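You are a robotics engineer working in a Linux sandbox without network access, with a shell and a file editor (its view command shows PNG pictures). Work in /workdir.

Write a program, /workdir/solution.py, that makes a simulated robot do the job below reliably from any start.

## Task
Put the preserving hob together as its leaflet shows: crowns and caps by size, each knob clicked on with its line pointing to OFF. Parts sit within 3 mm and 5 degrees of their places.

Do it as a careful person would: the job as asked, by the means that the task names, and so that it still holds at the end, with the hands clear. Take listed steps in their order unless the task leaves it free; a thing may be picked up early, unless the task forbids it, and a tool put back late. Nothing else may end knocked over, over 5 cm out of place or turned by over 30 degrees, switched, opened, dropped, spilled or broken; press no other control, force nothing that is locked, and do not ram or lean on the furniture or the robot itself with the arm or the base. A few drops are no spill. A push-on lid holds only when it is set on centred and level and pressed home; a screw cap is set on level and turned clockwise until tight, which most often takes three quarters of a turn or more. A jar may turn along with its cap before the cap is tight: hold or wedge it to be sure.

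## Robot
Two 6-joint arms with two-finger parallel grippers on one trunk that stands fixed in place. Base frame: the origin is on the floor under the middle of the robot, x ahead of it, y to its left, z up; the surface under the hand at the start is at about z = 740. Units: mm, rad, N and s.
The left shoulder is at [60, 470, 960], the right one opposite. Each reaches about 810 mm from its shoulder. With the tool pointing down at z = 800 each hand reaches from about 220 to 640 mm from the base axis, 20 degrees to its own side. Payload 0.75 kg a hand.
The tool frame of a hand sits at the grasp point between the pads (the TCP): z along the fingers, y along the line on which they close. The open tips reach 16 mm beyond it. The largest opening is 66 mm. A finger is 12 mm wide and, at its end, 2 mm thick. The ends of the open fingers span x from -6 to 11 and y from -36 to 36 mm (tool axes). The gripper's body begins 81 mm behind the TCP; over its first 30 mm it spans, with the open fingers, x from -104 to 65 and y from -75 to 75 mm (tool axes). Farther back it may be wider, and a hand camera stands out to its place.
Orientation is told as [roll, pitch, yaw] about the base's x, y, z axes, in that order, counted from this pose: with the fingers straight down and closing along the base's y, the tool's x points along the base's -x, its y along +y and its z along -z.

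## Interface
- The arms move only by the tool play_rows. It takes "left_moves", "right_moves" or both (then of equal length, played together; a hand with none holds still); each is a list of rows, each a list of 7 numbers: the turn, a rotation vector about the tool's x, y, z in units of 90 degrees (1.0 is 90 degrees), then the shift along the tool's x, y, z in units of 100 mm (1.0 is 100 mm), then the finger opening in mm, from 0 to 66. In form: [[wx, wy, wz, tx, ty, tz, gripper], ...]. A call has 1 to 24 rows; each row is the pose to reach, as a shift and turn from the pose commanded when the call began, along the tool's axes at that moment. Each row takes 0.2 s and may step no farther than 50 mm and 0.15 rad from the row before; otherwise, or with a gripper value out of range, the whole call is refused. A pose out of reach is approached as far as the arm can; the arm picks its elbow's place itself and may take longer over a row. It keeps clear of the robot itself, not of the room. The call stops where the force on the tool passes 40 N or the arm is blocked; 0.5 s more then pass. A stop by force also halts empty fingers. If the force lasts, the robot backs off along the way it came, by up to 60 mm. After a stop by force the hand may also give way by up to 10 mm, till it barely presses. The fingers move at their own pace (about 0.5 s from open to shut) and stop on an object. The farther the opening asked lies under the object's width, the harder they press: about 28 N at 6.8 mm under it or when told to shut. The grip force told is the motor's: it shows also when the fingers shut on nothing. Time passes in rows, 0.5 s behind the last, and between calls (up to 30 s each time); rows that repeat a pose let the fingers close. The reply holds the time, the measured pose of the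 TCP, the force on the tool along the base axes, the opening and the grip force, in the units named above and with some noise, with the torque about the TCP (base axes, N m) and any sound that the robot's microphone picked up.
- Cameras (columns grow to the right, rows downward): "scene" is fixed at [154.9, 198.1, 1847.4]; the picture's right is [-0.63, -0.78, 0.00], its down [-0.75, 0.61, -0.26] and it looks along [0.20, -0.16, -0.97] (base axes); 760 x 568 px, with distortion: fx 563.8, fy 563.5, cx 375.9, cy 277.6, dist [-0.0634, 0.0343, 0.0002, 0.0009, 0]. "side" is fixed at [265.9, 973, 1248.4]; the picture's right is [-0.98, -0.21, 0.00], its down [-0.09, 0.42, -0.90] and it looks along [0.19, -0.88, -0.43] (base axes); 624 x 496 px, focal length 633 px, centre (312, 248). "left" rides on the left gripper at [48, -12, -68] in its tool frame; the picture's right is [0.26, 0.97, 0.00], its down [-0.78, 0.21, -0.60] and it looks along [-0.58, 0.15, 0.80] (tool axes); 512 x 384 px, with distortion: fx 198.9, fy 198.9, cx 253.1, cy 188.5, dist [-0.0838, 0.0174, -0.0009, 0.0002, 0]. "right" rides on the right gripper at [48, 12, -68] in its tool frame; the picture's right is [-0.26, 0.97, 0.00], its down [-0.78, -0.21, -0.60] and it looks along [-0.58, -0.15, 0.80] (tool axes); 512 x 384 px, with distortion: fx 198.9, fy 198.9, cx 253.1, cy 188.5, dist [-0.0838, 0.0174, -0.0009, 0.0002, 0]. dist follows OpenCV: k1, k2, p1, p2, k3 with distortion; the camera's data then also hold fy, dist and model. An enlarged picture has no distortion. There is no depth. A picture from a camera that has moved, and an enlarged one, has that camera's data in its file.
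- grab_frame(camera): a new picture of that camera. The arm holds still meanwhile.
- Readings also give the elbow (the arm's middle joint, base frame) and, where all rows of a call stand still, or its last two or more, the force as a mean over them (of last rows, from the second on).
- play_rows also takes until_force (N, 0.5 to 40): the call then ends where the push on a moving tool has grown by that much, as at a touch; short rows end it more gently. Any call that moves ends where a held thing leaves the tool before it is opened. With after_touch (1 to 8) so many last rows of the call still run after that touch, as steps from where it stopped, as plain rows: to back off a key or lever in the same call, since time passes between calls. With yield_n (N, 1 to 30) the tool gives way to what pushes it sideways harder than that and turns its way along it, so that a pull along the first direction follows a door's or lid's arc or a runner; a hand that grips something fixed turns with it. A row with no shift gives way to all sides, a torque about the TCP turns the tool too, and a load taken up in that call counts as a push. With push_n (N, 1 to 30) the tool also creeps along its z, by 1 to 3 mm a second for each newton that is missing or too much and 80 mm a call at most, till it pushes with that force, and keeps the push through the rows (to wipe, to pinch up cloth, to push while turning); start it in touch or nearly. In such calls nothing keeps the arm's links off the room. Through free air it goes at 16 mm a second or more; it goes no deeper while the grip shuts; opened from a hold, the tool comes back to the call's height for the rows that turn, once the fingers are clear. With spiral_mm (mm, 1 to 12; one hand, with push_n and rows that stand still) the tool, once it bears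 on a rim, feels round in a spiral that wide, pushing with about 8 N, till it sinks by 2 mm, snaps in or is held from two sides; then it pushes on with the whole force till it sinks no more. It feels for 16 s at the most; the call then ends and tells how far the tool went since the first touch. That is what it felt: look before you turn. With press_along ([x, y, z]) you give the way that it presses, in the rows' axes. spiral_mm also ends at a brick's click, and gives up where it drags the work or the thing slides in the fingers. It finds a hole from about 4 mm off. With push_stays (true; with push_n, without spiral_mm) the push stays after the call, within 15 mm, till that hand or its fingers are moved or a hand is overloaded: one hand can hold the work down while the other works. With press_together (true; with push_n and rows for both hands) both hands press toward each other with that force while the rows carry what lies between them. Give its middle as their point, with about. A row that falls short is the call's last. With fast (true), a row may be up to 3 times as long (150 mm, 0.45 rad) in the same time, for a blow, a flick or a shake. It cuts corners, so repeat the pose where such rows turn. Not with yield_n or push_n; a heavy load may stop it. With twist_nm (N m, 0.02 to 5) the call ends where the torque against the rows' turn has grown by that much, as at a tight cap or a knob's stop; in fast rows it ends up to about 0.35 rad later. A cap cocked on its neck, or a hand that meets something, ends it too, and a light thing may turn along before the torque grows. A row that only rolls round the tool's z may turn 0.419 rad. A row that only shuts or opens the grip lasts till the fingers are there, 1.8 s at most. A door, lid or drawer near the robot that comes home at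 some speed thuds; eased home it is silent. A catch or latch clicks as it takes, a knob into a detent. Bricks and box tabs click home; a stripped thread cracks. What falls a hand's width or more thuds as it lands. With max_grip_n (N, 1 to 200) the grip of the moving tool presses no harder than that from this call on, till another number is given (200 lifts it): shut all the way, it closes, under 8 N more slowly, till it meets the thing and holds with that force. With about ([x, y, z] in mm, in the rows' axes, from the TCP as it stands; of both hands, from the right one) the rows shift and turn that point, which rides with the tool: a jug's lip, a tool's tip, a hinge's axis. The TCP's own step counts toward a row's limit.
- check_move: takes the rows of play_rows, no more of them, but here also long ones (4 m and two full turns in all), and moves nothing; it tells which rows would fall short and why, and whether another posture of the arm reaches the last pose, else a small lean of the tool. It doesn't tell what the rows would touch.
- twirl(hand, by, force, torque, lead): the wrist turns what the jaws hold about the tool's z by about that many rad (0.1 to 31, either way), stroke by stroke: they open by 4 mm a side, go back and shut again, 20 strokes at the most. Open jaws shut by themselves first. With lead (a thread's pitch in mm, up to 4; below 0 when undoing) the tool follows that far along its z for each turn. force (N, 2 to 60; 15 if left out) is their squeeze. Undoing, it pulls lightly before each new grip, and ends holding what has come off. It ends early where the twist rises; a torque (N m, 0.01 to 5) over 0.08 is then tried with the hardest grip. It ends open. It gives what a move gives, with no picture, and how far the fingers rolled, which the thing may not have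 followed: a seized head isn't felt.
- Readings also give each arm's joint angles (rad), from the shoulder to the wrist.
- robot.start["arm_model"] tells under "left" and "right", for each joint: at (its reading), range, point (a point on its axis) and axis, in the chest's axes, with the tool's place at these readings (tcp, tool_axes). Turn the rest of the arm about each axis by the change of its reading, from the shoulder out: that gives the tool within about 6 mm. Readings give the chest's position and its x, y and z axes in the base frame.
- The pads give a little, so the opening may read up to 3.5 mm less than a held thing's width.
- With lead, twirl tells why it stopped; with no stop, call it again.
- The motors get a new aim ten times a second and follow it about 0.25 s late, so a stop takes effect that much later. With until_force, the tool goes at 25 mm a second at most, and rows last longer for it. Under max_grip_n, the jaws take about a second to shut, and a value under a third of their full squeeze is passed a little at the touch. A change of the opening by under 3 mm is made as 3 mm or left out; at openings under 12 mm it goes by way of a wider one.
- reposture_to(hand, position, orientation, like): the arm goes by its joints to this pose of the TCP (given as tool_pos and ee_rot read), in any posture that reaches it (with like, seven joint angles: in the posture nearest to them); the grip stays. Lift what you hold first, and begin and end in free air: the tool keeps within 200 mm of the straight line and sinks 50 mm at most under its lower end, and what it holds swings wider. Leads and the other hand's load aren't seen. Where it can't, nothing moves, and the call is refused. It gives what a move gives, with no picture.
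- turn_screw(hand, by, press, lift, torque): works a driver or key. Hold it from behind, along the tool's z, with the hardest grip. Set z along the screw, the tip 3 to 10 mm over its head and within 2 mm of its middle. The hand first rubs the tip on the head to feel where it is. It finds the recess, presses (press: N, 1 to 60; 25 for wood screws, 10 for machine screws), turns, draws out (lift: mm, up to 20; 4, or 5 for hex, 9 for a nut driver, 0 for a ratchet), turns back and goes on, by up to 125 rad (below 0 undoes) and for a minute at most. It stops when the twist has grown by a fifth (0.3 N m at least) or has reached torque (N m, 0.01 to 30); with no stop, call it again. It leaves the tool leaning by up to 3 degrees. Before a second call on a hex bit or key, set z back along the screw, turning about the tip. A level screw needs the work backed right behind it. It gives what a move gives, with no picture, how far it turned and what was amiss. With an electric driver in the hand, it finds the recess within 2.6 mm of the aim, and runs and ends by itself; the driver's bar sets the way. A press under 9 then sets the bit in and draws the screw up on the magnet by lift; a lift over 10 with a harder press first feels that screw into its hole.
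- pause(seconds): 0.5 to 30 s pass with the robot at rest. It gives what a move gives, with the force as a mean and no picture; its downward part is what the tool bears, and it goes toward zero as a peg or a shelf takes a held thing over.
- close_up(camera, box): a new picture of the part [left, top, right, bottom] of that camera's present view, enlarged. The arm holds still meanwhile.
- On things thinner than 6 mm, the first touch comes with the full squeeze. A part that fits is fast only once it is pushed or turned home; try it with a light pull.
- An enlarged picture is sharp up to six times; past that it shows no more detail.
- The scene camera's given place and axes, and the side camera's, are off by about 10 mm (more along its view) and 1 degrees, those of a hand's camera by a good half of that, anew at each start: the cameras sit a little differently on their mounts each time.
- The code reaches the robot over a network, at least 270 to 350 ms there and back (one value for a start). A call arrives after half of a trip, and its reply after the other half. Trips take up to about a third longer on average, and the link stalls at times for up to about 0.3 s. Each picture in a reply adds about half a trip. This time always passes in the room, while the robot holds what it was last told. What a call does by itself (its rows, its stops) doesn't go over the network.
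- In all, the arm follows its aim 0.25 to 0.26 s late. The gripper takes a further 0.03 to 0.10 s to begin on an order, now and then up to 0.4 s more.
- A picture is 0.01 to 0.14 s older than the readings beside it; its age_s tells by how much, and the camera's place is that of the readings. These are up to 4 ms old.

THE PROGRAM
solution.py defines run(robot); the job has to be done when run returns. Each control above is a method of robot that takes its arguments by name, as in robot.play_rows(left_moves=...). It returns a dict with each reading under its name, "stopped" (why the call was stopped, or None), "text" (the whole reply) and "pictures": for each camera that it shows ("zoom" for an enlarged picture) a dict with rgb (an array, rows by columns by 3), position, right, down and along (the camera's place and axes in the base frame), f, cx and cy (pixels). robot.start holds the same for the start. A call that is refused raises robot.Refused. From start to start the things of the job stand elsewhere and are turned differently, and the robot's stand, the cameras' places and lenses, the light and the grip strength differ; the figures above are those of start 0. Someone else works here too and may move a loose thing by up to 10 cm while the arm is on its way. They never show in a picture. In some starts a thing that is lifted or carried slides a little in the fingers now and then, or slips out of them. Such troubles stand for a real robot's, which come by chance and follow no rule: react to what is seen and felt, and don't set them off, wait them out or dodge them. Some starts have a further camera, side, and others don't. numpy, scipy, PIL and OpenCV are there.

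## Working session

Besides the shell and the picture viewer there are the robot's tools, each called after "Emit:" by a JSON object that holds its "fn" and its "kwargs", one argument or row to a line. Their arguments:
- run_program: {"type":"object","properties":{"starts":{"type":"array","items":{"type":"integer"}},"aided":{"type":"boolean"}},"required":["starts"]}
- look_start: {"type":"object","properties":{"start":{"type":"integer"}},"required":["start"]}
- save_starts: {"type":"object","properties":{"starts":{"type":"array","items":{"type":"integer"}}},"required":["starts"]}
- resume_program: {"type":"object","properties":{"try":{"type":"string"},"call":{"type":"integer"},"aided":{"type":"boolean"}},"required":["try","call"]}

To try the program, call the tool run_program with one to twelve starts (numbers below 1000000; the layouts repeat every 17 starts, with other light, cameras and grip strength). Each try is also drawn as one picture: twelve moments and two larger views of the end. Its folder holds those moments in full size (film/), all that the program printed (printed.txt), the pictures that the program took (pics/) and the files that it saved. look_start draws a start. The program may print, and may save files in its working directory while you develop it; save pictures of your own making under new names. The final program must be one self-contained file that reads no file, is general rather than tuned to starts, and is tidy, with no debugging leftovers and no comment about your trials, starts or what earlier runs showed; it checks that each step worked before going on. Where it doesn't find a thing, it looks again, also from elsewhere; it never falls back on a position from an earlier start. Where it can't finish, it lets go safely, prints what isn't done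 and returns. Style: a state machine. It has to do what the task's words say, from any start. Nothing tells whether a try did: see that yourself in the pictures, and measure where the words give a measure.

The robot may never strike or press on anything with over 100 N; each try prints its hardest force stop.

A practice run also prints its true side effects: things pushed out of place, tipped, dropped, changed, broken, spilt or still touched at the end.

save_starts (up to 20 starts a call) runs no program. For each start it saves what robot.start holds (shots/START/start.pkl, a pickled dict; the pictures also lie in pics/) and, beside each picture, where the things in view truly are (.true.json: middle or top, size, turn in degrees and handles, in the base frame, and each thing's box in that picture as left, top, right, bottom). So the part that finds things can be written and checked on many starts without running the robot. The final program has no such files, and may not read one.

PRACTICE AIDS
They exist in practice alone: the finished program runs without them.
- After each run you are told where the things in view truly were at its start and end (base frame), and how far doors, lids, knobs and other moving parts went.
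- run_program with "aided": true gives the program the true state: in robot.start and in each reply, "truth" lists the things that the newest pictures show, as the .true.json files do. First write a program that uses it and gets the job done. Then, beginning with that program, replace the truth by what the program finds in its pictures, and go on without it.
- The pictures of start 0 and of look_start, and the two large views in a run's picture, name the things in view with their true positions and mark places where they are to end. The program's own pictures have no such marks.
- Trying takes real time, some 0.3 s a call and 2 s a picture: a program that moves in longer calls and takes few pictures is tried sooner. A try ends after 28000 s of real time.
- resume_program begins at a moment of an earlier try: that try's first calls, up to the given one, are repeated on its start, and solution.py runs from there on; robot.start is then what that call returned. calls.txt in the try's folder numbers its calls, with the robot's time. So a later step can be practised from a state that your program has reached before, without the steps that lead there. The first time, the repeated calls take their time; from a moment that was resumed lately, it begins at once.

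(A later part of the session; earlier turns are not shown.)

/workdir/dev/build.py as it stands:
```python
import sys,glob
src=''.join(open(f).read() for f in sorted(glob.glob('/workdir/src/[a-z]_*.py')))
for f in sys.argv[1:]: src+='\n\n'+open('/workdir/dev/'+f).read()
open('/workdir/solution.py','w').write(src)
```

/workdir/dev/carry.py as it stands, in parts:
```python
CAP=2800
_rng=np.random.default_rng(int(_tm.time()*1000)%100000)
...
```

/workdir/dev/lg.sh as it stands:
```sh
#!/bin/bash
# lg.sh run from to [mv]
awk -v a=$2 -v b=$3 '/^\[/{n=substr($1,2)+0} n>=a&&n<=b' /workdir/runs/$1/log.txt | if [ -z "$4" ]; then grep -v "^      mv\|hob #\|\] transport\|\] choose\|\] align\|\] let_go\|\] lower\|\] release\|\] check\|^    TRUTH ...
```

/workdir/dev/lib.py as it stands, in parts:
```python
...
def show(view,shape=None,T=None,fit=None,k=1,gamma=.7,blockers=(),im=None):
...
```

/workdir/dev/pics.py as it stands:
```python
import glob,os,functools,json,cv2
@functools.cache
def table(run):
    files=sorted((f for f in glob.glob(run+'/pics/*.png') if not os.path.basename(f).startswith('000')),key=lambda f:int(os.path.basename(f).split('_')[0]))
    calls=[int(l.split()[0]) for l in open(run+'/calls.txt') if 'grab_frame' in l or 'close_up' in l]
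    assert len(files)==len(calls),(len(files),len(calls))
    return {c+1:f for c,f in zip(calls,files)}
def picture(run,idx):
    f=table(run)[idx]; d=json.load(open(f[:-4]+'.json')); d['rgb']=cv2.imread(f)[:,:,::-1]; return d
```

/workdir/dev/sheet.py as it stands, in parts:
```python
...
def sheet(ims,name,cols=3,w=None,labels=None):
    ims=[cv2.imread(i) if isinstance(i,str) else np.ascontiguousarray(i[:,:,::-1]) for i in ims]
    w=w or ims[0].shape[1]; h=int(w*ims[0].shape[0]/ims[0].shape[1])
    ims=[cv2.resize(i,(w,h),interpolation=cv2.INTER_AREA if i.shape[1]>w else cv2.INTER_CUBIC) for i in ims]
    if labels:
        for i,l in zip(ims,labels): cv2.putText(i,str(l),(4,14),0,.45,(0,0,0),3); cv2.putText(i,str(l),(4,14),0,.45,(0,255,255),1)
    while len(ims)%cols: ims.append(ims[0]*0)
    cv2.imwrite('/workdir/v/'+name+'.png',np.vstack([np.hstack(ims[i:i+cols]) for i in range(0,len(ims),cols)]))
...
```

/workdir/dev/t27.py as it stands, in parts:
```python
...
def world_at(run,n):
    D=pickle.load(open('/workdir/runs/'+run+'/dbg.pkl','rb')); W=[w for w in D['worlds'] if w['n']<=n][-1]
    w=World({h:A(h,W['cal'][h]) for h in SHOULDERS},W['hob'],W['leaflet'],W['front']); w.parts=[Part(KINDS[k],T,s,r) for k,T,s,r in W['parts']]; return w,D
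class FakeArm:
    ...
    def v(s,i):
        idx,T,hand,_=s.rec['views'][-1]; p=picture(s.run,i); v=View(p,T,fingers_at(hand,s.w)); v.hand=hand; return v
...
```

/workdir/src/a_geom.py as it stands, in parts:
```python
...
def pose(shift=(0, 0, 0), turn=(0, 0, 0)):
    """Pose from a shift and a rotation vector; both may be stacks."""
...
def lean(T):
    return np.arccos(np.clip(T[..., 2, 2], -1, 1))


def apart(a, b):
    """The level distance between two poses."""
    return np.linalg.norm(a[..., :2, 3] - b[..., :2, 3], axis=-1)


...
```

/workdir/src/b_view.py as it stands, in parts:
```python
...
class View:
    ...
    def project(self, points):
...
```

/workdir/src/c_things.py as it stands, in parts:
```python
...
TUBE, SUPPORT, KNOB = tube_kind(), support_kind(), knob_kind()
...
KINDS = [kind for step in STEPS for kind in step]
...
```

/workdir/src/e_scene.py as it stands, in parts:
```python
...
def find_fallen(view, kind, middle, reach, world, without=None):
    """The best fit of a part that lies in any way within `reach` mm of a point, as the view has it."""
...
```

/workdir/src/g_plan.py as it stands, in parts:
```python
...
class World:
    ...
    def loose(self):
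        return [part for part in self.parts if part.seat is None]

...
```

```bash
cd /workdir/dev; cat > t50.py <<'EOF'
import os; os.environ['OMP_NUM_THREADS']='1'; os.environ['OPENBLAS_NUM_THREADS']='1'
from t27 import *
import multiprocessing as mp, lib, re
from pics import table
cv2.setNumThreads(1)
NAME={k.name:k for k in KINDS}
def cases():
    out=[]
    for run in sorted(os.listdir('/workdir/runs')):
        if run[:3] not in('016','017'): continue
        L=open(f'/workdir/runs/{run}/log.txt').read().split('\n'); st=None; last=None
        for i,l in enumerate(L):
            if l.startswith('['): st=l
            m=re.match(r'\s+stand #(\d+) pic(\d+) (.*) share ([\d.]+)',l)
            if m and 'approach' in st and 'fallen?' in L[i-1]:
                mid=np.array(L[i-1].split('[')[1].split(']')[0].split(),float)
                key=(run,tuple((mid//15).tolist()))
                if key not in [o[-1] for o in out]: out.append((run,int(m[1]),float(m[4]),mid,key))
    return out
def one(c):
    run,i,share,mid,_=c; w,D=world_at(run,1e9); rec=D['fits'][i]; w,_=world_at(run,rec['n']); kind=NAME[rec['shape']]
    part=min([p for p in w.loose() if p.kind is kind],key=lambda p:apart(p.T,pose(mid)))
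    m=[m for m in D['moves'] if m['n']<=rec['n']][-1]
    T=table('/workdir/runs/'+run); idx=max(k for k in T if k<=rec['views'][-1][0] and m['side'] in T[k])
    whole=FakeArm(run,rec,m['w']).v(idx)
    f=lib.find_fallen(whole,kind,mid,30,w,part)
    u=whole.project(mid); r=150 if kind is SUPPORT else 70
    im=show(whole,fit=f,k=3); im=cv2.resize(cv2.getRectSubPix(im,(6*r,6*r),tuple(map(float,u*3))),(240,240),interpolation=cv2.INTER_AREA)
    return im,f'{run[2]}_{run[9:]} #{i} {share:.2f}>{f.share:.2f} L{np.degrees(lean(f.T)):.0f}'
if __name__=='__main__':
    C=cases(); print(len(C))
    if len(sys.argv)>1: C=[c for c in C if c[2]<float(sys.argv[1])]
    with mp.Pool(2) as P: R=P.map(one,C[:36],1)
    sheet([r[0] for r in R],'a',6,240,[r[1] for r in R])
EOF
python3 t50.py .7
```

```text
34
```

View /workdir/v/a.png

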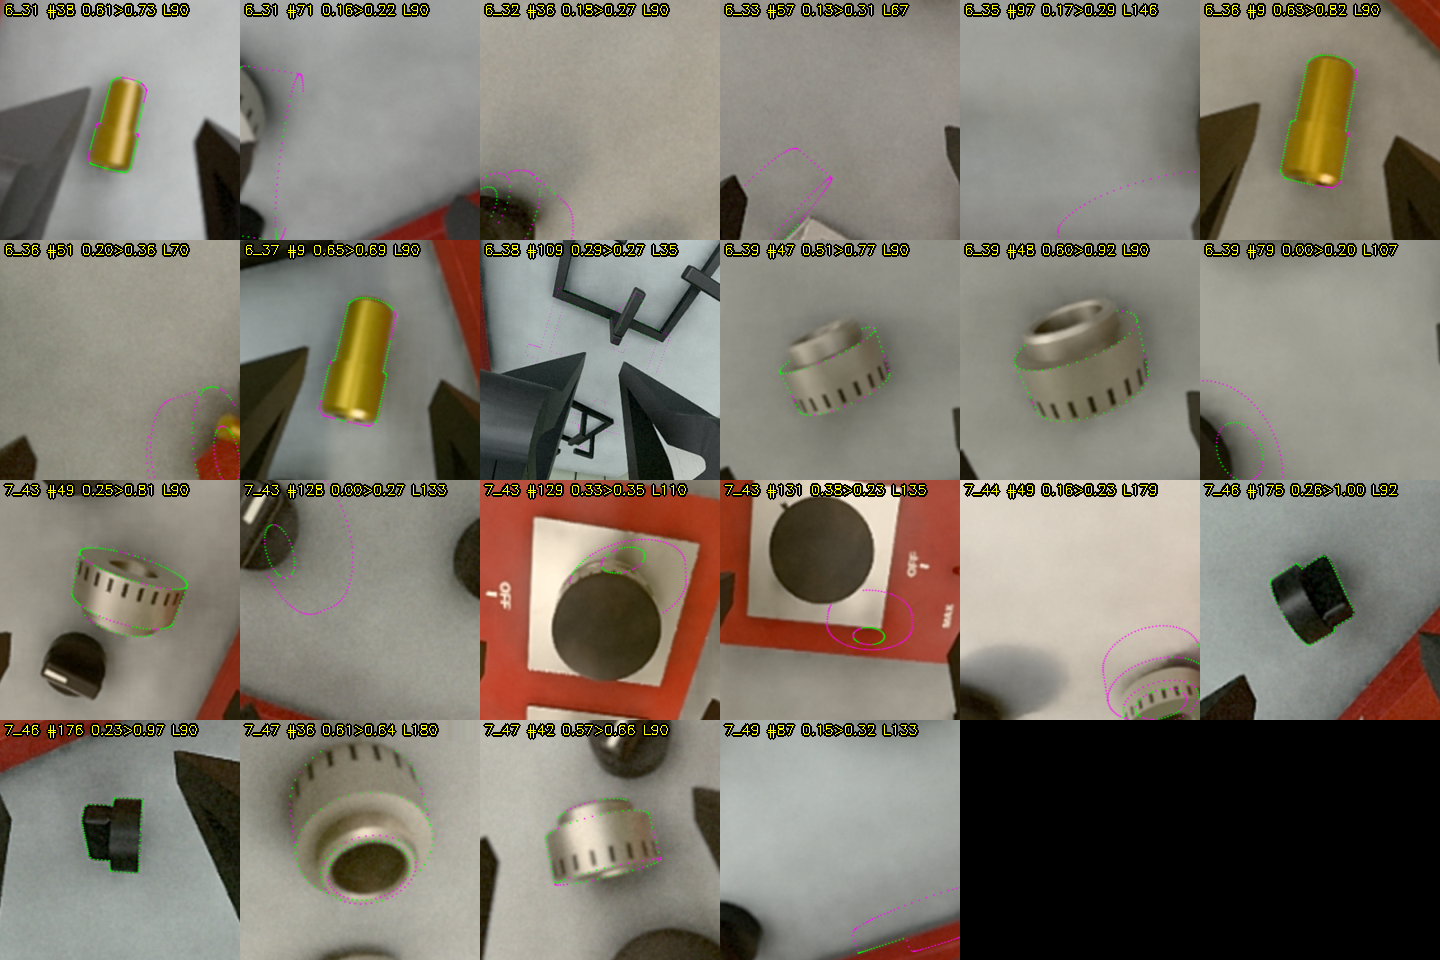

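```bash
cd /workdir/dev; sed -i 's/^CAP=2800/CAP=3300/' carry.py; python3 build.py dbg.py carry.py; python3 -c "
import ast;ast.parse(open('/workdir/solution.py').read())"
```

```text
(no output)
```

Emit:
{"fn": "run_program", "kwargs": {
  "starts": [54,55,56,57,58,59,60,61,62,63,64,65]
}}

```text
start 54: the program ran to its end; ended at 1724 s after 1156 calls; force stops 0; side effects: hob knob is still touched; hob knob does not stay where it was left; picture: runs/018_start54/film.png
truly, at the start (base frame, mm): mixer tube middle [333.0, 519.0, 761.0], turned 13.0 degrees; large burner crown middle [700.0, -250.0, 752.0], turned -170.0 degrees; large burner cap middle [375.0, -223.0, 748.0], turned -97.0 degrees; pan support middle [656.0, 494.0, 766.0], turned 141.0 degrees; mixer tube middle [460.0, 297.0, 761.0], turned 148.0 degrees; small burner crown middle [643.0, -329.0, 752.0], turned 7.0 degrees; small burner cap middle [397.0, -343.0, 748.0], turned -35.0 degrees; pan support middle [360.0, 198.0, 766.0], turned 90.0 degrees; mixer tube middle [559.0, 292.0, 761.0], turned 166.0 degrees; medium burner crown middle [504.0, -235.0, 752.0], turned 134.0 degrees; medium burner cap middle [599.0, -259.0, 748.0], turned -169.0 degrees; pan support middle [473.0, 409.0, 766.0], turned 81.0 degrees; hob knob middle [364.0, 46.0, 753.0], turned -70.0 degrees; hob knob middle [386.0, -37.0, 753.0], turned 33.0 degrees; hob knob middle [410.0, -125.0, 753.0], turned 25.0 degrees; preserving hob middle [553.0, 50.0, 773.0], turned -90.0 degrees
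truly, at the end (base frame, mm): mixer tube middle [584.0, 60.0, 783.0], turned 67.0 degrees; large burner crown middle [584.0, 185.0, 800.0], turned 163.0 degrees; large burner cap middle [583.0, 185.0, 815.0], turned -96.0 degrees; pan support middle [584.0, 184.0, 808.0], turned 180.0 degrees; mixer tube middle [583.0, -65.0, 783.0], turned 9.0 degrees; small burner crown middle [584.0, 59.0, 800.0], turned 29.0 degrees; small burner cap middle [584.0, 59.0, 815.0], turned 11.0 degrees; pan support middle [583.0, -65.0, 808.0], turned 0.0 degrees; mixer tube middle [584.0, 185.0, 783.0], turned 172.0 degrees; medium burner crown middle [583.0, -65.0, 800.0], turned 74.0 degrees; medium burner cap middle [583.0, -64.0, 815.0], turned 162.0 degrees; pan support middle [584.0, 60.0, 808.0], turned -180.0 degrees; hob knob middle [487.0, 185.0, 796.0], turned -90.0 degrees; hob knob middle [487.0, -65.0, 796.0], turned -90.0 degrees; hob knob middle [488.0, 59.0, 825.0], turned -89.0 degrees; preserving hob middle [553.0, 50.0, 773.0], turned -90.0 degrees
setback mishap mixer tube 108
setback approach mixer tube 124
setback mishap large cap 579
setback mishap pan support 793
setback mishap knob 865
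setback inspect knob 1138
CAPPED
time 1724.1 3300 setbacks 6

start 55: the program ran to its end; ended at 1448 s after 798 calls; force stops 0; side effects: hob knob on the floor; picture: runs/018_start55/film.png
truly, at the start (base frame, mm): mixer tube middle [292.0, 237.0, 761.0], turned -68.0 degrees; large burner crown middle [643.0, -266.0, 752.0], turned -171.0 degrees; large burner cap middle [378.0, -267.0, 748.0], turned -83.0 degrees; pan support middle [674.0, 322.0, 766.0], turned 73.0 degrees; mixer tube middle [370.0, 278.0, 761.0], turned -166.0 degrees; small burner crown middle [547.0, -344.0, 752.0], turned -144.0 degrees; small burner cap middle [372.0, -384.0, 748.0], turned 58.0 degrees; pan support middle [516.0, 320.0, 766.0], turned 7.0 degrees; mixer tube middle [283.0, -240.0, 761.0], turned -108.0 degrees; medium burner crown middle [482.0, -251.0, 752.0], turned -104.0 degrees; medium burner cap middle [448.0, -372.0, 748.0], turned -2.0 degrees; pan support middle [361.0, 464.0, 766.0], turned -13.0 degrees; hob knob middle [361.0, 3.0, 753.0], turned -87.0 degrees; hob knob middle [317.0, -88.0, 753.0], turned 176.0 degrees; hob knob middle [308.0, -182.0, 753.0], turned -165.0 degrees; preserving hob middle [503.0, 0.0, 773.0], turned -90.0 degrees
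truly, at the end (base frame, mm): mixer tube middle [534.0, 134.0, 783.0], turned 53.0 degrees; large burner crown middle [533.0, 135.0, 800.0], turned -91.0 degrees; large burner cap middle [534.0, 135.0, 815.0], turned -97.0 degrees; pan support middle [638.0, 108.0, 795.0], turned 98.0 degrees; mixer tube middle [533.0, 10.0, 783.0], turned -138.0 degrees; small burner crown middle [534.0, 10.0, 800.0], turned -55.0 degrees; small burner cap middle [534.0, 10.0, 815.0], turned -167.0 degrees; pan support middle [533.0, 135.0, 808.0], turned -1.0 degrees; mixer tube middle [533.0, -115.0, 783.0], turned 145.0 degrees; medium burner crown middle [534.0, -115.0, 800.0], turned -104.0 degrees; medium burner cap middle [534.0, -115.0, 815.0], turned 89.0 degrees; pan support middle [534.0, 9.0, 808.0], turned 90.0 degrees; hob knob middle [361.0, 3.0, 753.0], turned -87.0 degrees; hob knob middle [317.0, -88.0, 753.0], turned 176.0 degrees; hob knob middle [-776.0, -890.0, 13.0], turned 151.0 degrees
setback find_hob None 5
setback mishap mixer tube 84
setback mishap large crown 318
setback mishap large cap 465
setback approach large cap 480
setback approach knob 489
setback approach large cap 551
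setback mishap pan support 688
setback approach pan support 704
setback choose pan support 751
CAPPED
time 1447.1 3300 setbacks 23

start 56: the program ran to its end; ended at 1626 s after 969 calls; force stops 0; side effects: hob knob on the floor; picture: runs/018_start56/film.png
truly, at the start (base frame, mm): mixer tube middle [333.0, 336.0, 761.0], turned 47.0 degrees; large burner crown middle [654.0, -277.0, 752.0], turned 139.0 degrees; large burner cap middle [319.0, -223.0, 748.0], turned -89.0 degrees; pan support middle [675.0, 378.0, 766.0], turned 132.0 degrees; mixer tube middle [281.0, 206.0, 761.0], turned -4.0 degrees; small burner crown middle [516.0, -338.0, 752.0], turned -64.0 degrees; small burner cap middle [320.0, -316.0, 748.0], turned -127.0 degrees; pan support middle [461.0, 355.0, 766.0], turned -71.0 degrees; mixer tube middle [333.0, 292.0, 761.0], turned -178.0 degrees; medium burner crown middle [485.0, -261.0, 752.0], turned -83.0 degrees; medium burner cap middle [404.0, -316.0, 748.0], turned 146.0 degrees; pan support middle [382.0, 522.0, 766.0], turned 177.0 degrees; hob knob middle [342.0, 162.0, 753.0], turned 38.0 degrees; hob knob middle [334.0, 57.0, 753.0], turned -143.0 degrees; hob knob middle [352.0, -29.0, 753.0], turned 70.0 degrees; preserving hob middle [503.0, 50.0, 773.0], turned -90.0 degrees
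truly, at the end (base frame, mm): mixer tube middle [533.0, -65.0, 783.0], turned -23.0 degrees; large burner crown middle [534.0, 185.0, 800.0], turned 153.0 degrees; large burner cap middle [534.0, 185.0, 815.0], turned -44.0 degrees; pan support middle [533.0, 59.0, 808.0], turned -180.0 degrees; mixer tube middle [533.0, 184.0, 783.0], turned -146.0 degrees; small burner crown middle [534.0, 60.0, 800.0], turned -3.0 degrees; small burner cap middle [534.0, 60.0, 815.0], turned -83.0 degrees; pan support middle [534.0, 185.0, 808.0], turned 0.0 degrees; mixer tube middle [533.0, 60.0, 783.0], turned 69.0 degrees; medium burner crown middle [534.0, -65.0, 800.0], turned -75.0 degrees; medium burner cap middle [534.0, -64.0, 815.0], turned 90.0 degrees; pan support middle [533.0, -66.0, 808.0], turned 0.0 degrees; hob knob middle [342.0, 162.0, 753.0], turned 38.0 degrees; hob knob middle [268.0, 839.0, 13.0], turned -149.0 degrees; hob knob middle [352.0, -29.0, 753.0], turned 70.0 degrees; preserving hob middle [503.0, 50.0, 773.0], turned -90.0 degrees
setback mishap mixer tube 65
setback approach medium crown 272
setback mishap medium cap 505
setback approach medium cap 521
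setback approach medium cap 535
setback approach medium cap 697
setback mishap pan support 804
setback mishap knob 953
setback approach knob 969
CAPPED
time 1612.4 3304 setbacks 9

start 57: the program ran to its end; ended at 1681 s after 1197 calls; force stops 0; side effects: none; picture: runs/018_start57/film.png
truly, at the start (base frame, mm): mixer tube middle [363.0, 146.0, 761.0], turned -53.0 degrees; large burner crown middle [575.0, -324.0, 752.0], turned -80.0 degrees; large burner cap middle [333.0, -305.0, 748.0], turned -24.0 degrees; pan support middle [696.0, 300.0, 766.0], turned -4.0 degrees; mixer tube middle [297.0, 220.0, 761.0], turned 163.0 degrees; small burner crown middle [646.0, -417.0, 752.0], turned 18.0 degrees; small burner cap middle [319.0, -421.0, 748.0], turned 165.0 degrees; pan support middle [328.0, 344.0, 766.0], turned -6.0 degrees; mixer tube middle [511.0, 256.0, 761.0], turned -54.0 degrees; medium burner crown middle [419.0, -346.0, 752.0], turned -78.0 degrees; medium burner cap middle [389.0, -421.0, 748.0], turned -91.0 degrees; pan support middle [493.0, 407.0, 766.0], turned -104.0 degrees; hob knob middle [352.0, -153.0, 753.0], turned -2.0 degrees; hob knob middle [325.0, -18.0, 753.0], turned 111.0 degrees; hob knob middle [327.0, -212.0, 753.0], turned 109.0 degrees; preserving hob middle [503.0, -50.0, 773.0], turned -90.0 degrees
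truly, at the end (base frame, mm): mixer tube middle [532.0, -166.0, 783.0], turned -118.0 degrees; large burner crown middle [534.0, 85.0, 800.0], turned -23.0 degrees; large burner cap middle [534.0, 84.0, 815.0], turned 18.0 degrees; pan support middle [534.0, -40.0, 808.0], turned -90.0 degrees; mixer tube middle [533.0, -40.0, 783.0], turned 147.0 degrees; small burner crown middle [534.0, -40.0, 800.0], turned 77.0 degrees; small burner cap middle [534.0, -40.0, 815.0], turned -59.0 degrees; pan support middle [534.0, -164.0, 808.0], turned -90.0 degrees; mixer tube middle [534.0, 84.0, 783.0], turned -36.0 degrees; medium burner crown middle [534.0, -165.0, 800.0], turned -79.0 degrees; medium burner cap middle [534.0, -165.0, 815.0], turned -47.0 degrees; pan support middle [533.0, 85.0, 808.0], turned -90.0 degrees; hob knob middle [437.0, -40.0, 796.0], turned -90.0 degrees; hob knob middle [437.0, 85.0, 796.0], turned -90.0 degrees; hob knob middle [437.0, -165.0, 797.0], turned -89.0 degrees
setback find_hob None 5
setback mishap mixer tube 210
setback mishap medium crown 328
setback mishap small crown 405
setback mishap small cap 627
setback mishap pan support 770
setback mishap pan support 843
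setback mishap knob 998
time 1677.3 3275 setbacks 17

start 58: the program ran to its end; ended at 1563 s after 1027 calls; force stops 0; side effects: hob knob is still touched; picture: runs/018_start58/film.png
truly, at the start (base frame, mm): mixer tube middle [681.0, 168.0, 761.0], turned 96.0 degrees; large burner crown middle [608.0, -275.0, 752.0], turned -90.0 degrees; large burner cap middle [447.0, -251.0, 748.0], turned 178.0 degrees; pan support middle [749.0, 356.0, 766.0], turned 124.0 degrees; mixer tube middle [336.0, 21.0, 761.0], turned -2.0 degrees; small burner crown middle [758.0, -305.0, 752.0], turned 142.0 degrees; small burner cap middle [359.0, -311.0, 748.0], turned -77.0 degrees; pan support middle [461.0, 319.0, 766.0], turned -87.0 degrees; mixer tube middle [336.0, 258.0, 761.0], turned -111.0 degrees; medium burner crown middle [526.0, -281.0, 752.0], turned -24.0 degrees; medium burner cap middle [519.0, -389.0, 748.0], turned -92.0 degrees; pan support middle [446.0, 451.0, 766.0], turned 4.0 degrees; hob knob middle [391.0, -14.0, 753.0], turned -11.0 degrees; hob knob middle [377.0, -93.0, 753.0], turned 60.0 degrees; hob knob middle [339.0, -201.0, 753.0], turned 109.0 degrees; preserving hob middle [553.0, 0.0, 773.0], turned -90.0 degrees
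truly, at the end (base frame, mm): mixer tube middle [583.0, -115.0, 783.0], turned 110.0 degrees; large burner crown middle [584.0, 135.0, 800.0], turned -74.0 degrees; large burner cap middle [584.0, 135.0, 815.0], turned 103.0 degrees; pan support middle [584.0, 10.0, 808.0], turned 90.0 degrees; mixer tube middle [583.0, 135.0, 783.0], turned 59.0 degrees; small burner crown middle [583.0, 11.0, 800.0], turned 172.0 degrees; small burner cap middle [583.0, 11.0, 815.0], turned 178.0 degrees; pan support middle [584.0, 134.0, 808.0], turned 0.0 degrees; mixer tube middle [583.0, 10.0, 783.0], turned 81.0 degrees; medium burner crown middle [583.0, -114.0, 800.0], turned 21.0 degrees; medium burner cap middle [583.0, -114.0, 815.0], turned -56.0 degrees; pan support middle [583.0, -114.0, 808.0], turned -180.0 degrees; hob knob middle [489.0, -113.0, 808.0], turned -91.0 degrees; hob knob middle [377.0, -93.0, 753.0], turned 60.0 degrees; hob knob middle [339.0, -201.0, 753.0], turned 109.0 degrees; preserving hob middle [553.0, 0.0, 773.0], turned -90.0 degrees
setback mishap mixer tube 157
setback mishap small crown 477
setback mishap medium cap 549
setback approach medium cap 566
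setback approach pan support 851
CAPPED
time 1563.0 3309 setbacks 5

start 59: the program ran to its end; ended at 1391 s after 987 calls; force stops 0; side effects: none; picture: runs/018_start59/film.png
truly, at the start (base frame, mm): mixer tube middle [356.0, 218.0, 761.0], turned 163.0 degrees; large burner crown middle [612.0, -171.0, 752.0], turned -82.0 degrees; large burner cap middle [351.0, -120.0, 748.0], turned 0.0 degrees; pan support middle [572.0, 385.0, 766.0], turned -89.0 degrees; mixer tube middle [348.0, 284.0, 761.0], turned -10.0 degrees; small burner crown middle [597.0, -270.0, 752.0], turned -74.0 degrees; small burner cap middle [331.0, -286.0, 748.0], turned -30.0 degrees; pan support middle [396.0, 402.0, 766.0], turned 90.0 degrees; mixer tube middle [296.0, 383.0, 761.0], turned -104.0 degrees; medium burner crown middle [489.0, -190.0, 752.0], turned 64.0 degrees; medium burner cap middle [422.0, -279.0, 748.0], turned -94.0 degrees; pan support middle [611.0, 532.0, 766.0], turned -90.0 degrees; hob knob middle [299.0, 107.0, 753.0], turned 72.0 degrees; hob knob middle [358.0, 32.0, 753.0], turned -141.0 degrees; hob knob middle [279.0, 42.0, 753.0], turned -131.0 degrees; preserving hob middle [503.0, 100.0, 773.0], turned -90.0 degrees
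truly, at the end (base frame, mm): mixer tube middle [533.0, 235.0, 783.0], turned 173.0 degrees; large burner crown middle [533.0, 235.0, 800.0], turned -24.0 degrees; large burner cap middle [534.0, 234.0, 815.0], turned 0.0 degrees; pan support middle [533.0, 235.0, 808.0], turned -90.0 degrees; mixer tube middle [533.0, 110.0, 783.0], turned -113.0 degrees; small burner crown middle [534.0, 110.0, 800.0], turned -8.0 degrees; small burner cap middle [534.0, 110.0, 815.0], turned 16.0 degrees; pan support middle [534.0, -16.0, 808.0], turned -90.0 degrees; mixer tube middle [533.0, -15.0, 783.0], turned 4.0 degrees; medium burner crown middle [533.0, -14.0, 800.0], turned -10.0 degrees; medium burner cap middle [534.0, -15.0, 815.0], turned -154.0 degrees; pan support middle [533.0, 109.0, 808.0], turned -90.0 degrees; hob knob middle [437.0, -15.0, 796.0], turned -90.0 degrees; hob knob middle [437.0, 235.0, 796.0], turned -90.0 degrees; hob knob middle [437.0, 110.0, 796.0], turned -90.0 degrees
setback find_hob None 5
setback mishap large crown 343
setback approach large crown 365
setback mishap large crown 395
setback mishap pan support 666
setback mishap knob 822
time 1386.5 3173 setbacks 15

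start 60: the program ran to its end; ended at 1469 s after 1009 calls; force stops 0; side effects: none; picture: runs/018_start60/film.png
truly, at the start (base frame, mm): mixer tube middle [517.0, 258.0, 761.0], turned -72.0 degrees; large burner crown middle [552.0, -300.0, 752.0], turned -6.0 degrees; large burner cap middle [375.0, -271.0, 748.0], turned 47.0 degrees; pan support middle [700.0, 348.0, 766.0], turned -91.0 degrees; mixer tube middle [591.0, 271.0, 761.0], turned 99.0 degrees; small burner crown middle [533.0, -387.0, 752.0], turned -91.0 degrees; small burner cap middle [297.0, -376.0, 748.0], turned -102.0 degrees; pan support middle [328.0, 320.0, 766.0], turned -79.0 degrees; mixer tube middle [324.0, 187.0, 761.0], turned 106.0 degrees; medium burner crown middle [472.0, -260.0, 752.0], turned 94.0 degrees; medium burner cap middle [463.0, -346.0, 748.0], turned -173.0 degrees; pan support middle [513.0, 414.0, 766.0], turned -64.0 degrees; hob knob middle [300.0, 52.0, 753.0], turned -53.0 degrees; hob knob middle [320.0, -51.0, 753.0], turned 75.0 degrees; hob knob middle [320.0, -150.0, 753.0], turned -126.0 degrees; preserving hob middle [503.0, 0.0, 773.0], turned -90.0 degrees
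truly, at the end (base frame, mm): mixer tube middle [534.0, 135.0, 783.0], turned -70.0 degrees; large burner crown middle [534.0, 135.0, 800.0], turned 12.0 degrees; large burner cap middle [534.0, 135.0, 815.0], turned 62.0 degrees; pan support middle [533.0, 9.0, 808.0], turned -90.0 degrees; mixer tube middle [533.0, 10.0, 783.0], turned 22.0 degrees; small burner crown middle [532.0, 10.0, 800.0], turned -120.0 degrees; small burner cap middle [533.0, 11.0, 815.0], turned 93.0 degrees; pan support middle [534.0, -114.0, 808.0], turned -180.0 degrees; mixer tube middle [533.0, -114.0, 783.0], turned 103.0 degrees; medium burner crown middle [534.0, -115.0, 800.0], turned 48.0 degrees; medium burner cap middle [534.0, -115.0, 815.0], turned -83.0 degrees; pan support middle [534.0, 134.0, 808.0], turned -90.0 degrees; hob knob middle [437.0, 135.0, 796.0], turned -91.0 degrees; hob knob middle [437.0, 10.0, 796.0], turned -90.0 degrees; hob knob middle [437.0, -115.0, 796.0], turned -90.0 degrees
setback find_hob None 5
setback mishap mixer tube 128
setback approach medium cap 443
setback mishap pan support 723
setback mishap knob 906
time 1465.0 3297 setbacks 14

start 61: the program ran to its end; ended at 1458 s after 993 calls; force stops 0; side effects: hob knob is still touched; picture: runs/018_start61/film.png
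truly, at the start (base frame, mm): mixer tube middle [335.0, 213.0, 761.0], turned 63.0 degrees; large burner crown middle [578.0, -173.0, 752.0], turned -179.0 degrees; large burner cap middle [340.0, -182.0, 748.0], turned 33.0 degrees; pan support middle [646.0, 475.0, 766.0], turned -5.0 degrees; mixer tube middle [416.0, -14.0, 761.0], turned -128.0 degrees; small burner crown middle [618.0, -261.0, 752.0], turned -103.0 degrees; small burner cap middle [385.0, -294.0, 748.0], turned -19.0 degrees; pan support middle [489.0, 389.0, 766.0], turned -79.0 degrees; mixer tube middle [353.0, -19.0, 761.0], turned 178.0 degrees; medium burner crown middle [439.0, -157.0, 752.0], turned -78.0 degrees; medium burner cap middle [461.0, -256.0, 748.0], turned -4.0 degrees; pan support middle [399.0, 555.0, 766.0], turned -14.0 degrees; hob knob middle [382.0, 140.0, 753.0], turned 119.0 degrees; hob knob middle [393.0, 43.0, 753.0], turned 25.0 degrees; hob knob middle [377.0, -82.0, 753.0], turned -59.0 degrees; preserving hob middle [553.0, 100.0, 773.0], turned -90.0 degrees
truly, at the end (base frame, mm): mixer tube middle [582.0, -15.0, 783.0], turned 166.0 degrees; large burner crown middle [583.0, 234.0, 800.0], turned -103.0 degrees; large burner cap middle [583.0, 234.0, 815.0], turned 26.0 degrees; pan support middle [584.0, 111.0, 808.0], turned 180.0 degrees; mixer tube middle [583.0, 109.0, 783.0], turned -100.0 degrees; small burner crown middle [584.0, 110.0, 800.0], turned -74.0 degrees; small burner cap middle [584.0, 110.0, 815.0], turned -34.0 degrees; pan support middle [584.0, 235.0, 808.0], turned -90.0 degrees; mixer tube middle [584.0, 235.0, 783.0], turned -151.0 degrees; medium burner crown middle [583.0, -15.0, 800.0], turned -17.0 degrees; medium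 burner cap middle [583.0, -14.0, 815.0], turned 85.0 degrees; pan support middle [584.0, -14.0, 808.0], turned 90.0 degrees; hob knob middle [487.0, 235.0, 796.0], turned -90.0 degrees; hob knob middle [487.0, 110.0, 804.0], turned -90.0 degrees; hob knob middle [377.0, -82.0, 753.0], turned -59.0 degrees; preserving hob middle [553.0, 100.0, 773.0], turned -90.0 degrees
setback find_hob None 5
setback mishap mixer tube 126
setback approach small crown 390
setback mishap medium cap 459
setback mishap large cap 569
setback mishap pan support 722
CAPPED
time 1457.5 3300 setbacks 15

start 62: the program ran to its end; ended at 1717 s after 1144 calls; force stops 0; side effects: hob knob is still touched; picture: runs/018_start62/film.png
truly, at the start (base frame, mm): mixer tube middle [390.0, 292.0, 761.0], turned 131.0 degrees; large burner crown middle [683.0, -186.0, 752.0], turned 80.0 degrees; large burner cap middle [381.0, -205.0, 748.0], turned 95.0 degrees; pan support middle [399.0, 390.0, 766.0], turned -92.0 degrees; mixer tube middle [344.0, 175.0, 761.0], turned -23.0 degrees; small burner crown middle [631.0, -263.0, 752.0], turned -73.0 degrees; small burner cap middle [367.0, -287.0, 748.0], turned 171.0 degrees; pan support middle [755.0, 514.0, 766.0], turned -125.0 degrees; mixer tube middle [408.0, 208.0, 761.0], turned -155.0 degrees; medium burner crown middle [566.0, -183.0, 752.0], turned -90.0 degrees; medium burner cap middle [508.0, -268.0, 748.0], turned -4.0 degrees; pan support middle [507.0, 531.0, 766.0], turned 175.0 degrees; hob knob middle [400.0, 87.0, 753.0], turned -156.0 degrees; hob knob middle [407.0, 16.0, 753.0], turned -150.0 degrees; hob knob middle [412.0, -125.0, 753.0], turned 173.0 degrees; preserving hob middle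 [553.0, 100.0, 773.0], turned -90.0 degrees
truly, at the end (base frame, mm): mixer tube middle [583.0, -14.0, 783.0], turned 13.0 degrees; large burner crown middle [584.0, 234.0, 800.0], turned 98.0 degrees; large burner cap middle [584.0, 234.0, 815.0], turned 141.0 degrees; pan support middle [584.0, 110.0, 808.0], turned -180.0 degrees; mixer tube middle [583.0, 110.0, 783.0], turned 70.0 degrees; small burner crown middle [584.0, 110.0, 800.0], turned -33.0 degrees; small burner cap middle [584.0, 109.0, 815.0], turned -119.0 degrees; pan support middle [584.0, -15.0, 808.0], turned -90.0 degrees; mixer tube middle [582.0, 234.0, 783.0], turned -168.0 degrees; medium burner crown middle [583.0, -14.0, 800.0], turned -46.0 degrees; medium burner cap middle [584.0, -14.0, 815.0], turned 101.0 degrees; pan support middle [584.0, 234.0, 808.0], turned -180.0 degrees; hob knob middle [487.0, 110.0, 796.0], turned -90.0 degrees; hob knob middle [487.0, 235.0, 796.0], turned -91.0 degrees; hob knob middle [373.0, 39.0, 771.0], turned 93.0 degrees; preserving hob middle [553.0, 100.0, 773.0], turned -90.0 degrees
setback mishap large crown 358
setback approach large cap 493
setback mishap small cap 633
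setback mishap pan support 741
setback mishap pan support 771
setback mishap knob 1046
CAPPED
time 1715.9 3304 setbacks 6

start 63: the program ran to its end; ended at 1300 s after 811 calls; force stops 0; side effects: none; picture: runs/018_start63/film.png
truly, at the start (base frame, mm): mixer tube middle [330.0, 356.0, 761.0], turned 61.0 degrees; large burner crown middle [619.0, -258.0, 752.0], turned 167.0 degrees; large burner cap middle [387.0, -257.0, 748.0], turned -174.0 degrees; pan support middle [665.0, 304.0, 766.0], turned -80.0 degrees; mixer tube middle [383.0, 221.0, 761.0], turned -134.0 degrees; small burner crown middle [740.0, -314.0, 752.0], turned -148.0 degrees; small burner cap middle [375.0, -333.0, 748.0], turned -70.0 degrees; pan support middle [530.0, 281.0, 766.0], turned -89.0 degrees; mixer tube middle [380.0, 90.0, 761.0], turned -102.0 degrees; medium burner crown middle [503.0, -264.0, 752.0], turned -19.0 degrees; medium burner cap middle [527.0, -348.0, 748.0], turned -91.0 degrees; pan support middle [498.0, 443.0, 766.0], turned -122.0 degrees; hob knob middle [379.0, 24.0, 753.0], turned 56.0 degrees; hob knob middle [361.0, -50.0, 753.0], turned 171.0 degrees; hob knob middle [408.0, -145.0, 753.0], turned -73.0 degrees; preserving hob middle [553.0, 0.0, 773.0], turned -90.0 degrees
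truly, at the end (base frame, mm): mixer tube middle [583.0, 10.0, 783.0], turned -97.0 degrees; large burner crown middle [584.0, 135.0, 800.0], turned 135.0 degrees; large burner cap middle [584.0, 135.0, 815.0], turned -88.0 degrees; pan support middle [665.0, 304.0, 766.0], turned -80.0 degrees; mixer tube middle [583.0, -115.0, 783.0], turned -172.0 degrees; small burner crown middle [584.0, 10.0, 800.0], turned -132.0 degrees; small burner cap middle [584.0, 10.0, 815.0], turned 109.0 degrees; pan support middle [530.0, 281.0, 766.0], turned -89.0 degrees; mixer tube middle [582.0, 135.0, 783.0], turned -143.0 degrees; medium burner crown middle [584.0, -115.0, 800.0], turned 63.0 degrees; medium burner cap middle [583.0, -178.0, 790.0], turned -37.0 degrees; pan support middle [498.0, 443.0, 766.0], turned -122.0 degrees; hob knob middle [379.0, 24.0, 753.0], turned 56.0 degrees; hob knob middle [361.0, -50.0, 753.0], turned 171.0 degrees; hob knob middle [408.0, -145.0, 753.0], turned -73.0 degrees
setback find_hob None 5
setback mishap medium crown 277
setback approach medium crown 435
setback mishap medium cap 541
setback approach large cap 636
setback choose large cap 676
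setback choose None 703
setback choose None 730
setback choose None 757
setback choose None 784
setback choose None 811
Not done: 1 x medium cap not in place.
Not done: 3 x pan support not in place.
Not done: 3 x knob not in place.
time 1295.1 2996 setbacks 44

start 64: the program ran to its end; ended at 1410 s after 987 calls; force stops 0; side effects: none; picture: runs/018_start64/film.png
truly, at the start (base frame, mm): mixer tube middle [498.0, 368.0, 761.0], turned 47.0 degrees; large burner crown middle [641.0, -251.0, 752.0], turned -117.0 degrees; large burner cap middle [341.0, -199.0, 748.0], turned -140.0 degrees; pan support middle [701.0, 363.0, 766.0], turned 29.0 degrees; mixer tube middle [307.0, 214.0, 761.0], turned -178.0 degrees; small burner crown middle [603.0, -342.0, 752.0], turned 31.0 degrees; small burner cap middle [348.0, -297.0, 748.0], turned 50.0 degrees; pan support middle [338.0, 394.0, 766.0], turned -109.0 degrees; mixer tube middle [646.0, 102.0, 761.0], turned 166.0 degrees; medium burner crown middle [485.0, -209.0, 752.0], turned 35.0 degrees; medium burner cap middle [472.0, -309.0, 748.0], turned -59.0 degrees; pan support middle [505.0, 497.0, 766.0], turned -85.0 degrees; hob knob middle [336.0, 122.0, 753.0], turned -99.0 degrees; hob knob middle [322.0, 46.0, 753.0], turned 49.0 degrees; hob knob middle [348.0, -84.0, 753.0], turned 141.0 degrees; preserving hob middle [503.0, 50.0, 773.0], turned -90.0 degrees
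truly, at the end (base frame, mm): mixer tube middle [533.0, 184.0, 783.0], turned 38.0 degrees; large burner crown middle [534.0, 185.0, 800.0], turned -47.0 degrees; large burner cap middle [534.0, 184.0, 815.0], turned -97.0 degrees; pan support middle [533.0, -66.0, 808.0], turned 180.0 degrees; mixer tube middle [533.0, 60.0, 783.0], turned 113.0 degrees; small burner crown middle [533.0, 60.0, 800.0], turned 99.0 degrees; small burner cap middle [533.0, 59.0, 815.0], turned 109.0 degrees; pan support middle [533.0, 185.0, 808.0], turned -180.0 degrees; mixer tube middle [534.0, -65.0, 783.0], turned 135.0 degrees; medium burner crown middle [534.0, -65.0, 800.0], turned 61.0 degrees; medium burner cap middle [534.0, -64.0, 815.0], turned 84.0 degrees; pan support middle [534.0, 59.0, 808.0], turned 180.0 degrees; hob knob middle [437.0, 185.0, 796.0], turned -90.0 degrees; hob knob middle [437.0, 60.0, 796.0], turned -91.0 degrees; hob knob middle [437.0, -65.0, 796.0], turned -90.0 degrees
setback approach small crown 242
setback mishap large crown 355
setback mishap medium cap 430
setback mishap pan support 706
time 1406.1 3109 setbacks 4

start 65: the program ran to its end; ended at 1607 s after 1054 calls; force stops 0; side effects: none; picture: runs/018_start65/film.png
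truly, at the start (base frame, mm): mixer tube middle [358.0, 1.0, 761.0], turned -3.0 degrees; large burner crown middle [602.0, -284.0, 752.0], turned -96.0 degrees; large burner cap middle [387.0, -239.0, 748.0], turned -105.0 degrees; pan support middle [603.0, 300.0, 766.0], turned -107.0 degrees; mixer tube middle [400.0, -30.0, 761.0], turned -78.0 degrees; small burner crown middle [595.0, -377.0, 752.0], turned -157.0 degrees; small burner cap middle [387.0, -355.0, 748.0], turned -146.0 degrees; pan support middle [425.0, 330.0, 766.0], turned -135.0 degrees; mixer tube middle [325.0, -95.0, 761.0], turned -13.0 degrees; medium burner crown middle [476.0, -270.0, 752.0], turned -67.0 degrees; medium burner cap middle [481.0, -388.0, 748.0], turned -75.0 degrees; pan support middle [623.0, 455.0, 766.0], turned -162.0 degrees; hob knob middle [410.0, 194.0, 753.0], turned 54.0 degrees; hob knob middle [378.0, -80.0, 753.0], turned 80.0 degrees; hob knob middle [397.0, -154.0, 753.0], turned -101.0 degrees; preserving hob middle [553.0, 0.0, 773.0], turned -90.0 degrees
truly, at the end (base frame, mm): mixer tube middle [584.0, 135.0, 783.0], turned 28.0 degrees; large burner crown middle [584.0, 135.0, 800.0], turned -32.0 degrees; large burner cap middle [585.0, 135.0, 815.0], turned 20.0 degrees; pan support middle [584.0, 134.0, 808.0], turned -90.0 degrees; mixer tube middle [583.0, -115.0, 783.0], turned -82.0 degrees; small burner crown middle [584.0, 10.0, 800.0], turned -37.0 degrees; small burner cap middle [584.0, 11.0, 815.0], turned 52.0 degrees; pan support middle [425.0, 330.0, 766.0], turned -135.0 degrees; mixer tube middle [583.0, 10.0, 783.0], turned 50.0 degrees; medium burner crown middle [583.0, -115.0, 800.0], turned -176.0 degrees; medium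 burner cap middle [584.0, -115.0, 815.0], turned 18.0 degrees; pan support middle [524.0, -78.0, 833.0], turned 9.0 degrees; hob knob middle [410.0, 194.0, 753.0], turned 54.0 degrees; hob knob middle [378.0, -80.0, 753.0], turned 80.0 degrees; hob knob middle [397.0, -154.0, 753.0], turned -101.0 degrees
setback mishap mixer tube 119
setback mishap medium crown 245
setback approach medium crown 262
setback approach large crown 388
setback mishap small cap 598
setback approach small cap 616
setback mishap pan support 929
setback mishap pan support 1041
CAPPED
time 1601.7 3373 setbacks 8
```

```bash
cd /workdir/dev; python3 - <<'EOF'
import re,collections
for run in ('018_start64','017_start48','015_start22'):
    L=[re.match(r'\[(\d+) (\d+)s (\d+)r\] (\w+)',l) for l in open(f'/workdir/runs/{run}/log.txt')]; L=[m for m in L if m]
    R=collections.Counter(); S=collections.Counter(); N=collections.Counter()
    for a,b in zip(L,L[1:]): R[a[4]]+=int(b[3])-int(a[3]); S[a[4]]+=int(b[2])-int(a[2]); N[a[4]]+=1
    print(run,[(k,N[k],S[k],v) for k,v in R.most_common(9)])
EOF
./lg.sh 018_start57 1000 1200 | tail -60
```

```text
018_start64 [('survey', 24, 162, 875), ('approach', 23, 432, 481), ('lower', 20, 215, 414), ('grasp', 22, 221, 385), ('transport', 19, 150, 225), ('release', 19, 90, 144), ('align', 20, 0, 114), ('calibrate', 1, 62, 113), ('check', 16, 0, 105)]
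017_start48 [('survey', 23, 160, 240), ('grasp', 22, 233, 110), ('lower', 20, 242, 109), ('approach', 23, 358, 105), ('transport', 18, 153, 55), ('align', 20, 0, 37), ('check', 17, 0, 36), ('choose', 28, 0, 31), ('calibrate', 1, 63, 30)]
015_start22 [('survey', 25, 173, 206), ('approach', 24, 334, 101), ('lower', 21, 218, 92), ('grasp', 23, 223, 88), ('transport', 22, 171, 59), ('calibrate', 1, 62, 32), ('release', 21, 94, 29), ('check', 15, 0, 28), ('align', 21, 0, 27)]
 OFF [0.4 -0.1 0.8 0. -0.1 0. ] 
[1055 1494s 3157r] press 
 SOUND 1058 ['heard: snap']
[1061 1506s 3166r] inspect 
 stand #164 pic1065 knob share 0.90 n 81 x [0.3 0. -0.7 0.2 -0.7 1. ] lean 0.8
 OFF [0.1 -0.1 -0.2 0.5 -1. 1.1] 
 
[1064 1508s 3167r] survey 
 loose 2 seated 13
[1075 1516s 3175r] approach knob right tilt 0 from [324.2 -186.5 740. ] to [435.1 -141.2 782.3] seat 2 cost 0.9
 stand #166 pic1080 knob share 0.86 n 94 x [0.3 -0.2 0.8 -0. 0.1 0.1] lean 0.1
 stand #167 pic1083 knob share 0.84 n 92 x [-0.2 0.1 -0.4 -0.1 0.1 0. ] lean 0.2
[1082 1528s 3178r] grasp 
 held #168 pic1089 knob share 0.96 n 86 x [-0.5 0.1 -0.2 0.8 2.3 0.2] w 10.8 lean 2.5
 held #169 pic1094 knob share 0.98 n 86 x [0. 0. -0.1 -0.2 -0. 0.3] w 10.8 lean 0.6
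 OFF [2.6 1.3 30.3 0.3 -0.6 0. ] 
 held #171 pic1102 knob share 0.85 n 69 x [0.1 0. -0.2 -0. 0.3 0.1] w 10.8 lean 0.4
 OFF [0.2 0.3 1.6 0.2 -0.5 -0.3] 
[1101 1554s 3195r] press 
 SOUND 1103 ['heard: snap']
 HARNESS deaf
[1104 1560s 3200r] tug 
 SOUND 1105 ['heard: pop']
[1108 1568s 3206r] inspect 
 stand #173 pic1112 knob share 0.86 n 84 x [-0.5 0.1 1.2 -0.2 -2.3 0. ] lean 2.2
 OFF [-0.3 -0.1 1.2 -0.3 -2.3 0.1] 
 
[1111 1569s 3208r] survey 
 loose 1 seated 14
[1122 1576s 3216r] approach knob right tilt 8 from [368.3 -129.1 740. ] to [437.5 -16.2 782.3] seat 1 cost 1.2
 stand #175 pic1127 knob share 0.81 n 89 x [0.1 0.5 0.4 -0. -0. -1.8] lean 0.0
 stand #176 pic1130 knob share 0.86 n 95 x [0.1 -0.6 -0.2 0. -0. -0. ] lean 0.0
[1129 1588s 3220r] grasp 
 held #177 pic1136 knob share 0.89 n 81 x [-0.1 0.1 0.1 0.3 -1. -0. ] w 10.8 lean 1.0
 held #178 pic1141 knob share 0.88 n 78 x [0.7 0. 5. -0.4 1.9 0.4] w 10.8 lean 2.0
 OFF [-1.1 0.8 21.4 0.4 2. -0.1] 
[1165 1643s 3248r] back_off 
 held #180 pic1169 knob share 0.88 n 79 x [-0. -0. 0. 0.1 0.1 0.1] w 10.8 lean 0.3
 OFF [-0.9 -0.1 24.8 -0.1 0.2 -0.2] 
 held #182 pic1178 knob share 0.79 n 58 x [0.1 0. -0.2 -0. -0.2 0. ] w 10.8 lean 0.3
 OFF [0.2 0.6 0.8 0.1 -0.3 -0.1] 
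[1177 1657s 3258r] press 
 SOUND 1180 ['heard: snap']
[1183 1668s 3266r] inspect 
 stand #184 pic1187 knob share 0.89 n 81 x [0. -0.1 -0.3 -0.1 -0.4 -0.6] lean 0.3
 OFF [-0.2 0.5 -0.6 -0.2 -0.4 -0.6] 
 
[1186 1670s 3267r] survey 
 loose 0 seated 15
[1197 1677s 3274r] verify 
 stands medium cap 0 True share 0.92 x [0.6 -0.5 -0. 0. -0. -0. ]
 stands small cap 0 True share 0.94 x [0.6 -0.5 0. 0. 0. -0. ]
 stands large cap 0 True share 0.92 x [0.8 0.3 0. 0. 0. -0. ]
 stands pan support 0 True share 0.94 x [-0.7 1. 0. 0. -0. 0.1]
 stands pan support 2 True share 0.30 x [-1.8 1.6 -0. 0. -0. -0.1]
 stands pan support 1 True share 0.85 x [0.7 0.7 -0. 0. -0. 0. ]
 stands knob 0 True share 0.96 x [-0.1 0.2 -0. -0. -0. 1.4]
 stands knob 2 True share 0.99 x [0. -0.1 -0. -0. -0. 0.9]
 stands knob 1 True share 0.99 x [-0. -0. -0. 0. -0. 0.3]
[1197 1677s 3275r] review 
```

```bash
cd /workdir/dev; grep -c "\] tug" ../runs/01[56]*/log.txt | awk -F: '{s+=$2} END {print "tugs",s}'; cat ../runs/01[56]*/log.txt | grep -c "\] press"; ./lg.sh 018_start55 445 560 | cut -c1-170 | head -70
```

```text
tugs 0
69
[447 694s 1565r] approach large cap right tilt 0 from [356.6 -264. 740. ] to [289.3 37.4 740. ] seat None cost 6.7
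 stand #78 pic452 large cap share 1.00 n 104 x [-0.1 -0.1 1.1 -0. 0. 0. ] lean 0.0
 stand #79 pic455 large cap share 1.00 n 104 x [0. -0. 0.3 0. -0. 0. ] lean 0.0
[454 710s 1585r] grasp 
 held #80 pic461 large cap share 1.00 n 86 x [-0.2 0.2 0.1 0.2 0.2 0.2] w 59.2 lean 0.6
 HARNESS drop cap 0.36 [370. -154.9 801.4]
 SOUND 464 ['heard: thud']
[465 726s 1614r] mishap 
 SETBACK 13 in mishap -> let_go
[467 729s 1618r] survey 
 loose 7 seated 8
[476 735s 1651r] approach large cap left tilt 35 from [302.7 -152.4 740. ] to [511.2 138.6 807. ] seat 0 cost 5.6
 stand #81 pic481 large cap share 0.74 n 84 x [-0.1 -0. 0.1 -0. 0.3 0. ] lean 179.5
 SETBACK 14 in approach -> choose
[480 748s 1673r] approach knob right tilt 0 from [286.6 -178.6 740. ] to [289.3 37.4 740. ] seat None cost 5.5
 sync left 482 True [-0.3 0.7 -1.5] [0.9 18.4 14.2 1.2 -5.2 -1.8]
 fallen? knob [286.6 -178.6 753.5] 30 share 0.20 n 6 at [306. -172.9 762.2] lean 21
 stand #82 pic489 knob share 0.01 n 1 x [-0. 0.9 0. -0. -0. 0.1] lean 0.0
 SETBACK 15 in approach -> survey
[489 767s 1722r] survey 
 fallen? knob [318.8 -138.9 750. ] 26 share 0.10 n 4 at [313.2 -143.9 775. ] lean 90
 fallen? knob [278.4 -137.5 750. ] 26 share 0.21 n 14 at [295.1 -130.8 763.1] lean 19
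 fallen? knob [380.4 26. 750. ] 26 share 0.34 n 27 at [356.3 -0.3 746.1] lean 18
 fallen? knob [410.9 40.9 802. ] 26 share 0.26 n 21 at [412.2 34.8 782. ] lean 1
 fallen? knob [303.9 -176.4 750. ] 26 share 0.36 n 15 at [296.5 -152. 763.2] lean 20
 loose 6 seated 8
[498 780s 1783r] search 
[538 868s 1922r] survey 
 fallen? knob [318.1 -138.9 750. ] 26 share 0.27 n 17 at [317.1 -135.6 763.4] lean 24
 fallen? knob [277.7 -138.2 750. ] 26 share 0.36 n 15 at [295.1 -149.5 763.2] lean 21
 fallen? knob [410.9 40.9 802. ] 26 share 0.26 n 21 at [412.2 34.7 782. ] lean 1
 fallen? knob [381.1 26.7 750. ] 26 share 0.42 n 31 at [355.4 10.2 746.2] lean 22
 fallen? knob [303.2 -176.4 750. ] 26 share 0.38 n 16 at [296.8 -152.2 763.2] lean 21
 loose 6 seated 8
[547 876s 1973r] approach large cap left tilt 29 from [302.7 -152.4 740. ] to [511.2 138.6 807. ] seat 0 cost 6.3
 stand #83 pic552 large cap share 0.80 n 122 x [-0. -0.1 0.1 -0.2 0.2 0. ] lean 179.5
 SETBACK 16 in approach -> choose
[551 910s 2002r] approach large cap right tilt 40 from [303.5 -152.9 755.6] to [325.2 100.9 770. ] seat None cost 21.7
 stand #84 pic558 large cap share 0.87 n 125 x [0.6 0.8 -1.1 -0.2 0.5 -0. ] lean 179.0
 stand #85 pic561 large cap share 0.85 n 122 x [-0.1 0.1 0.2 0.9 0.2 0. ] lean 179.0
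[560 926s 2026r] grasp 
 held #86 pic568 large cap share 0.88 n 112 x [-0.1 0.2 0. -0.3 -0.1 -0.2] w 58.7 lean 178.9
```

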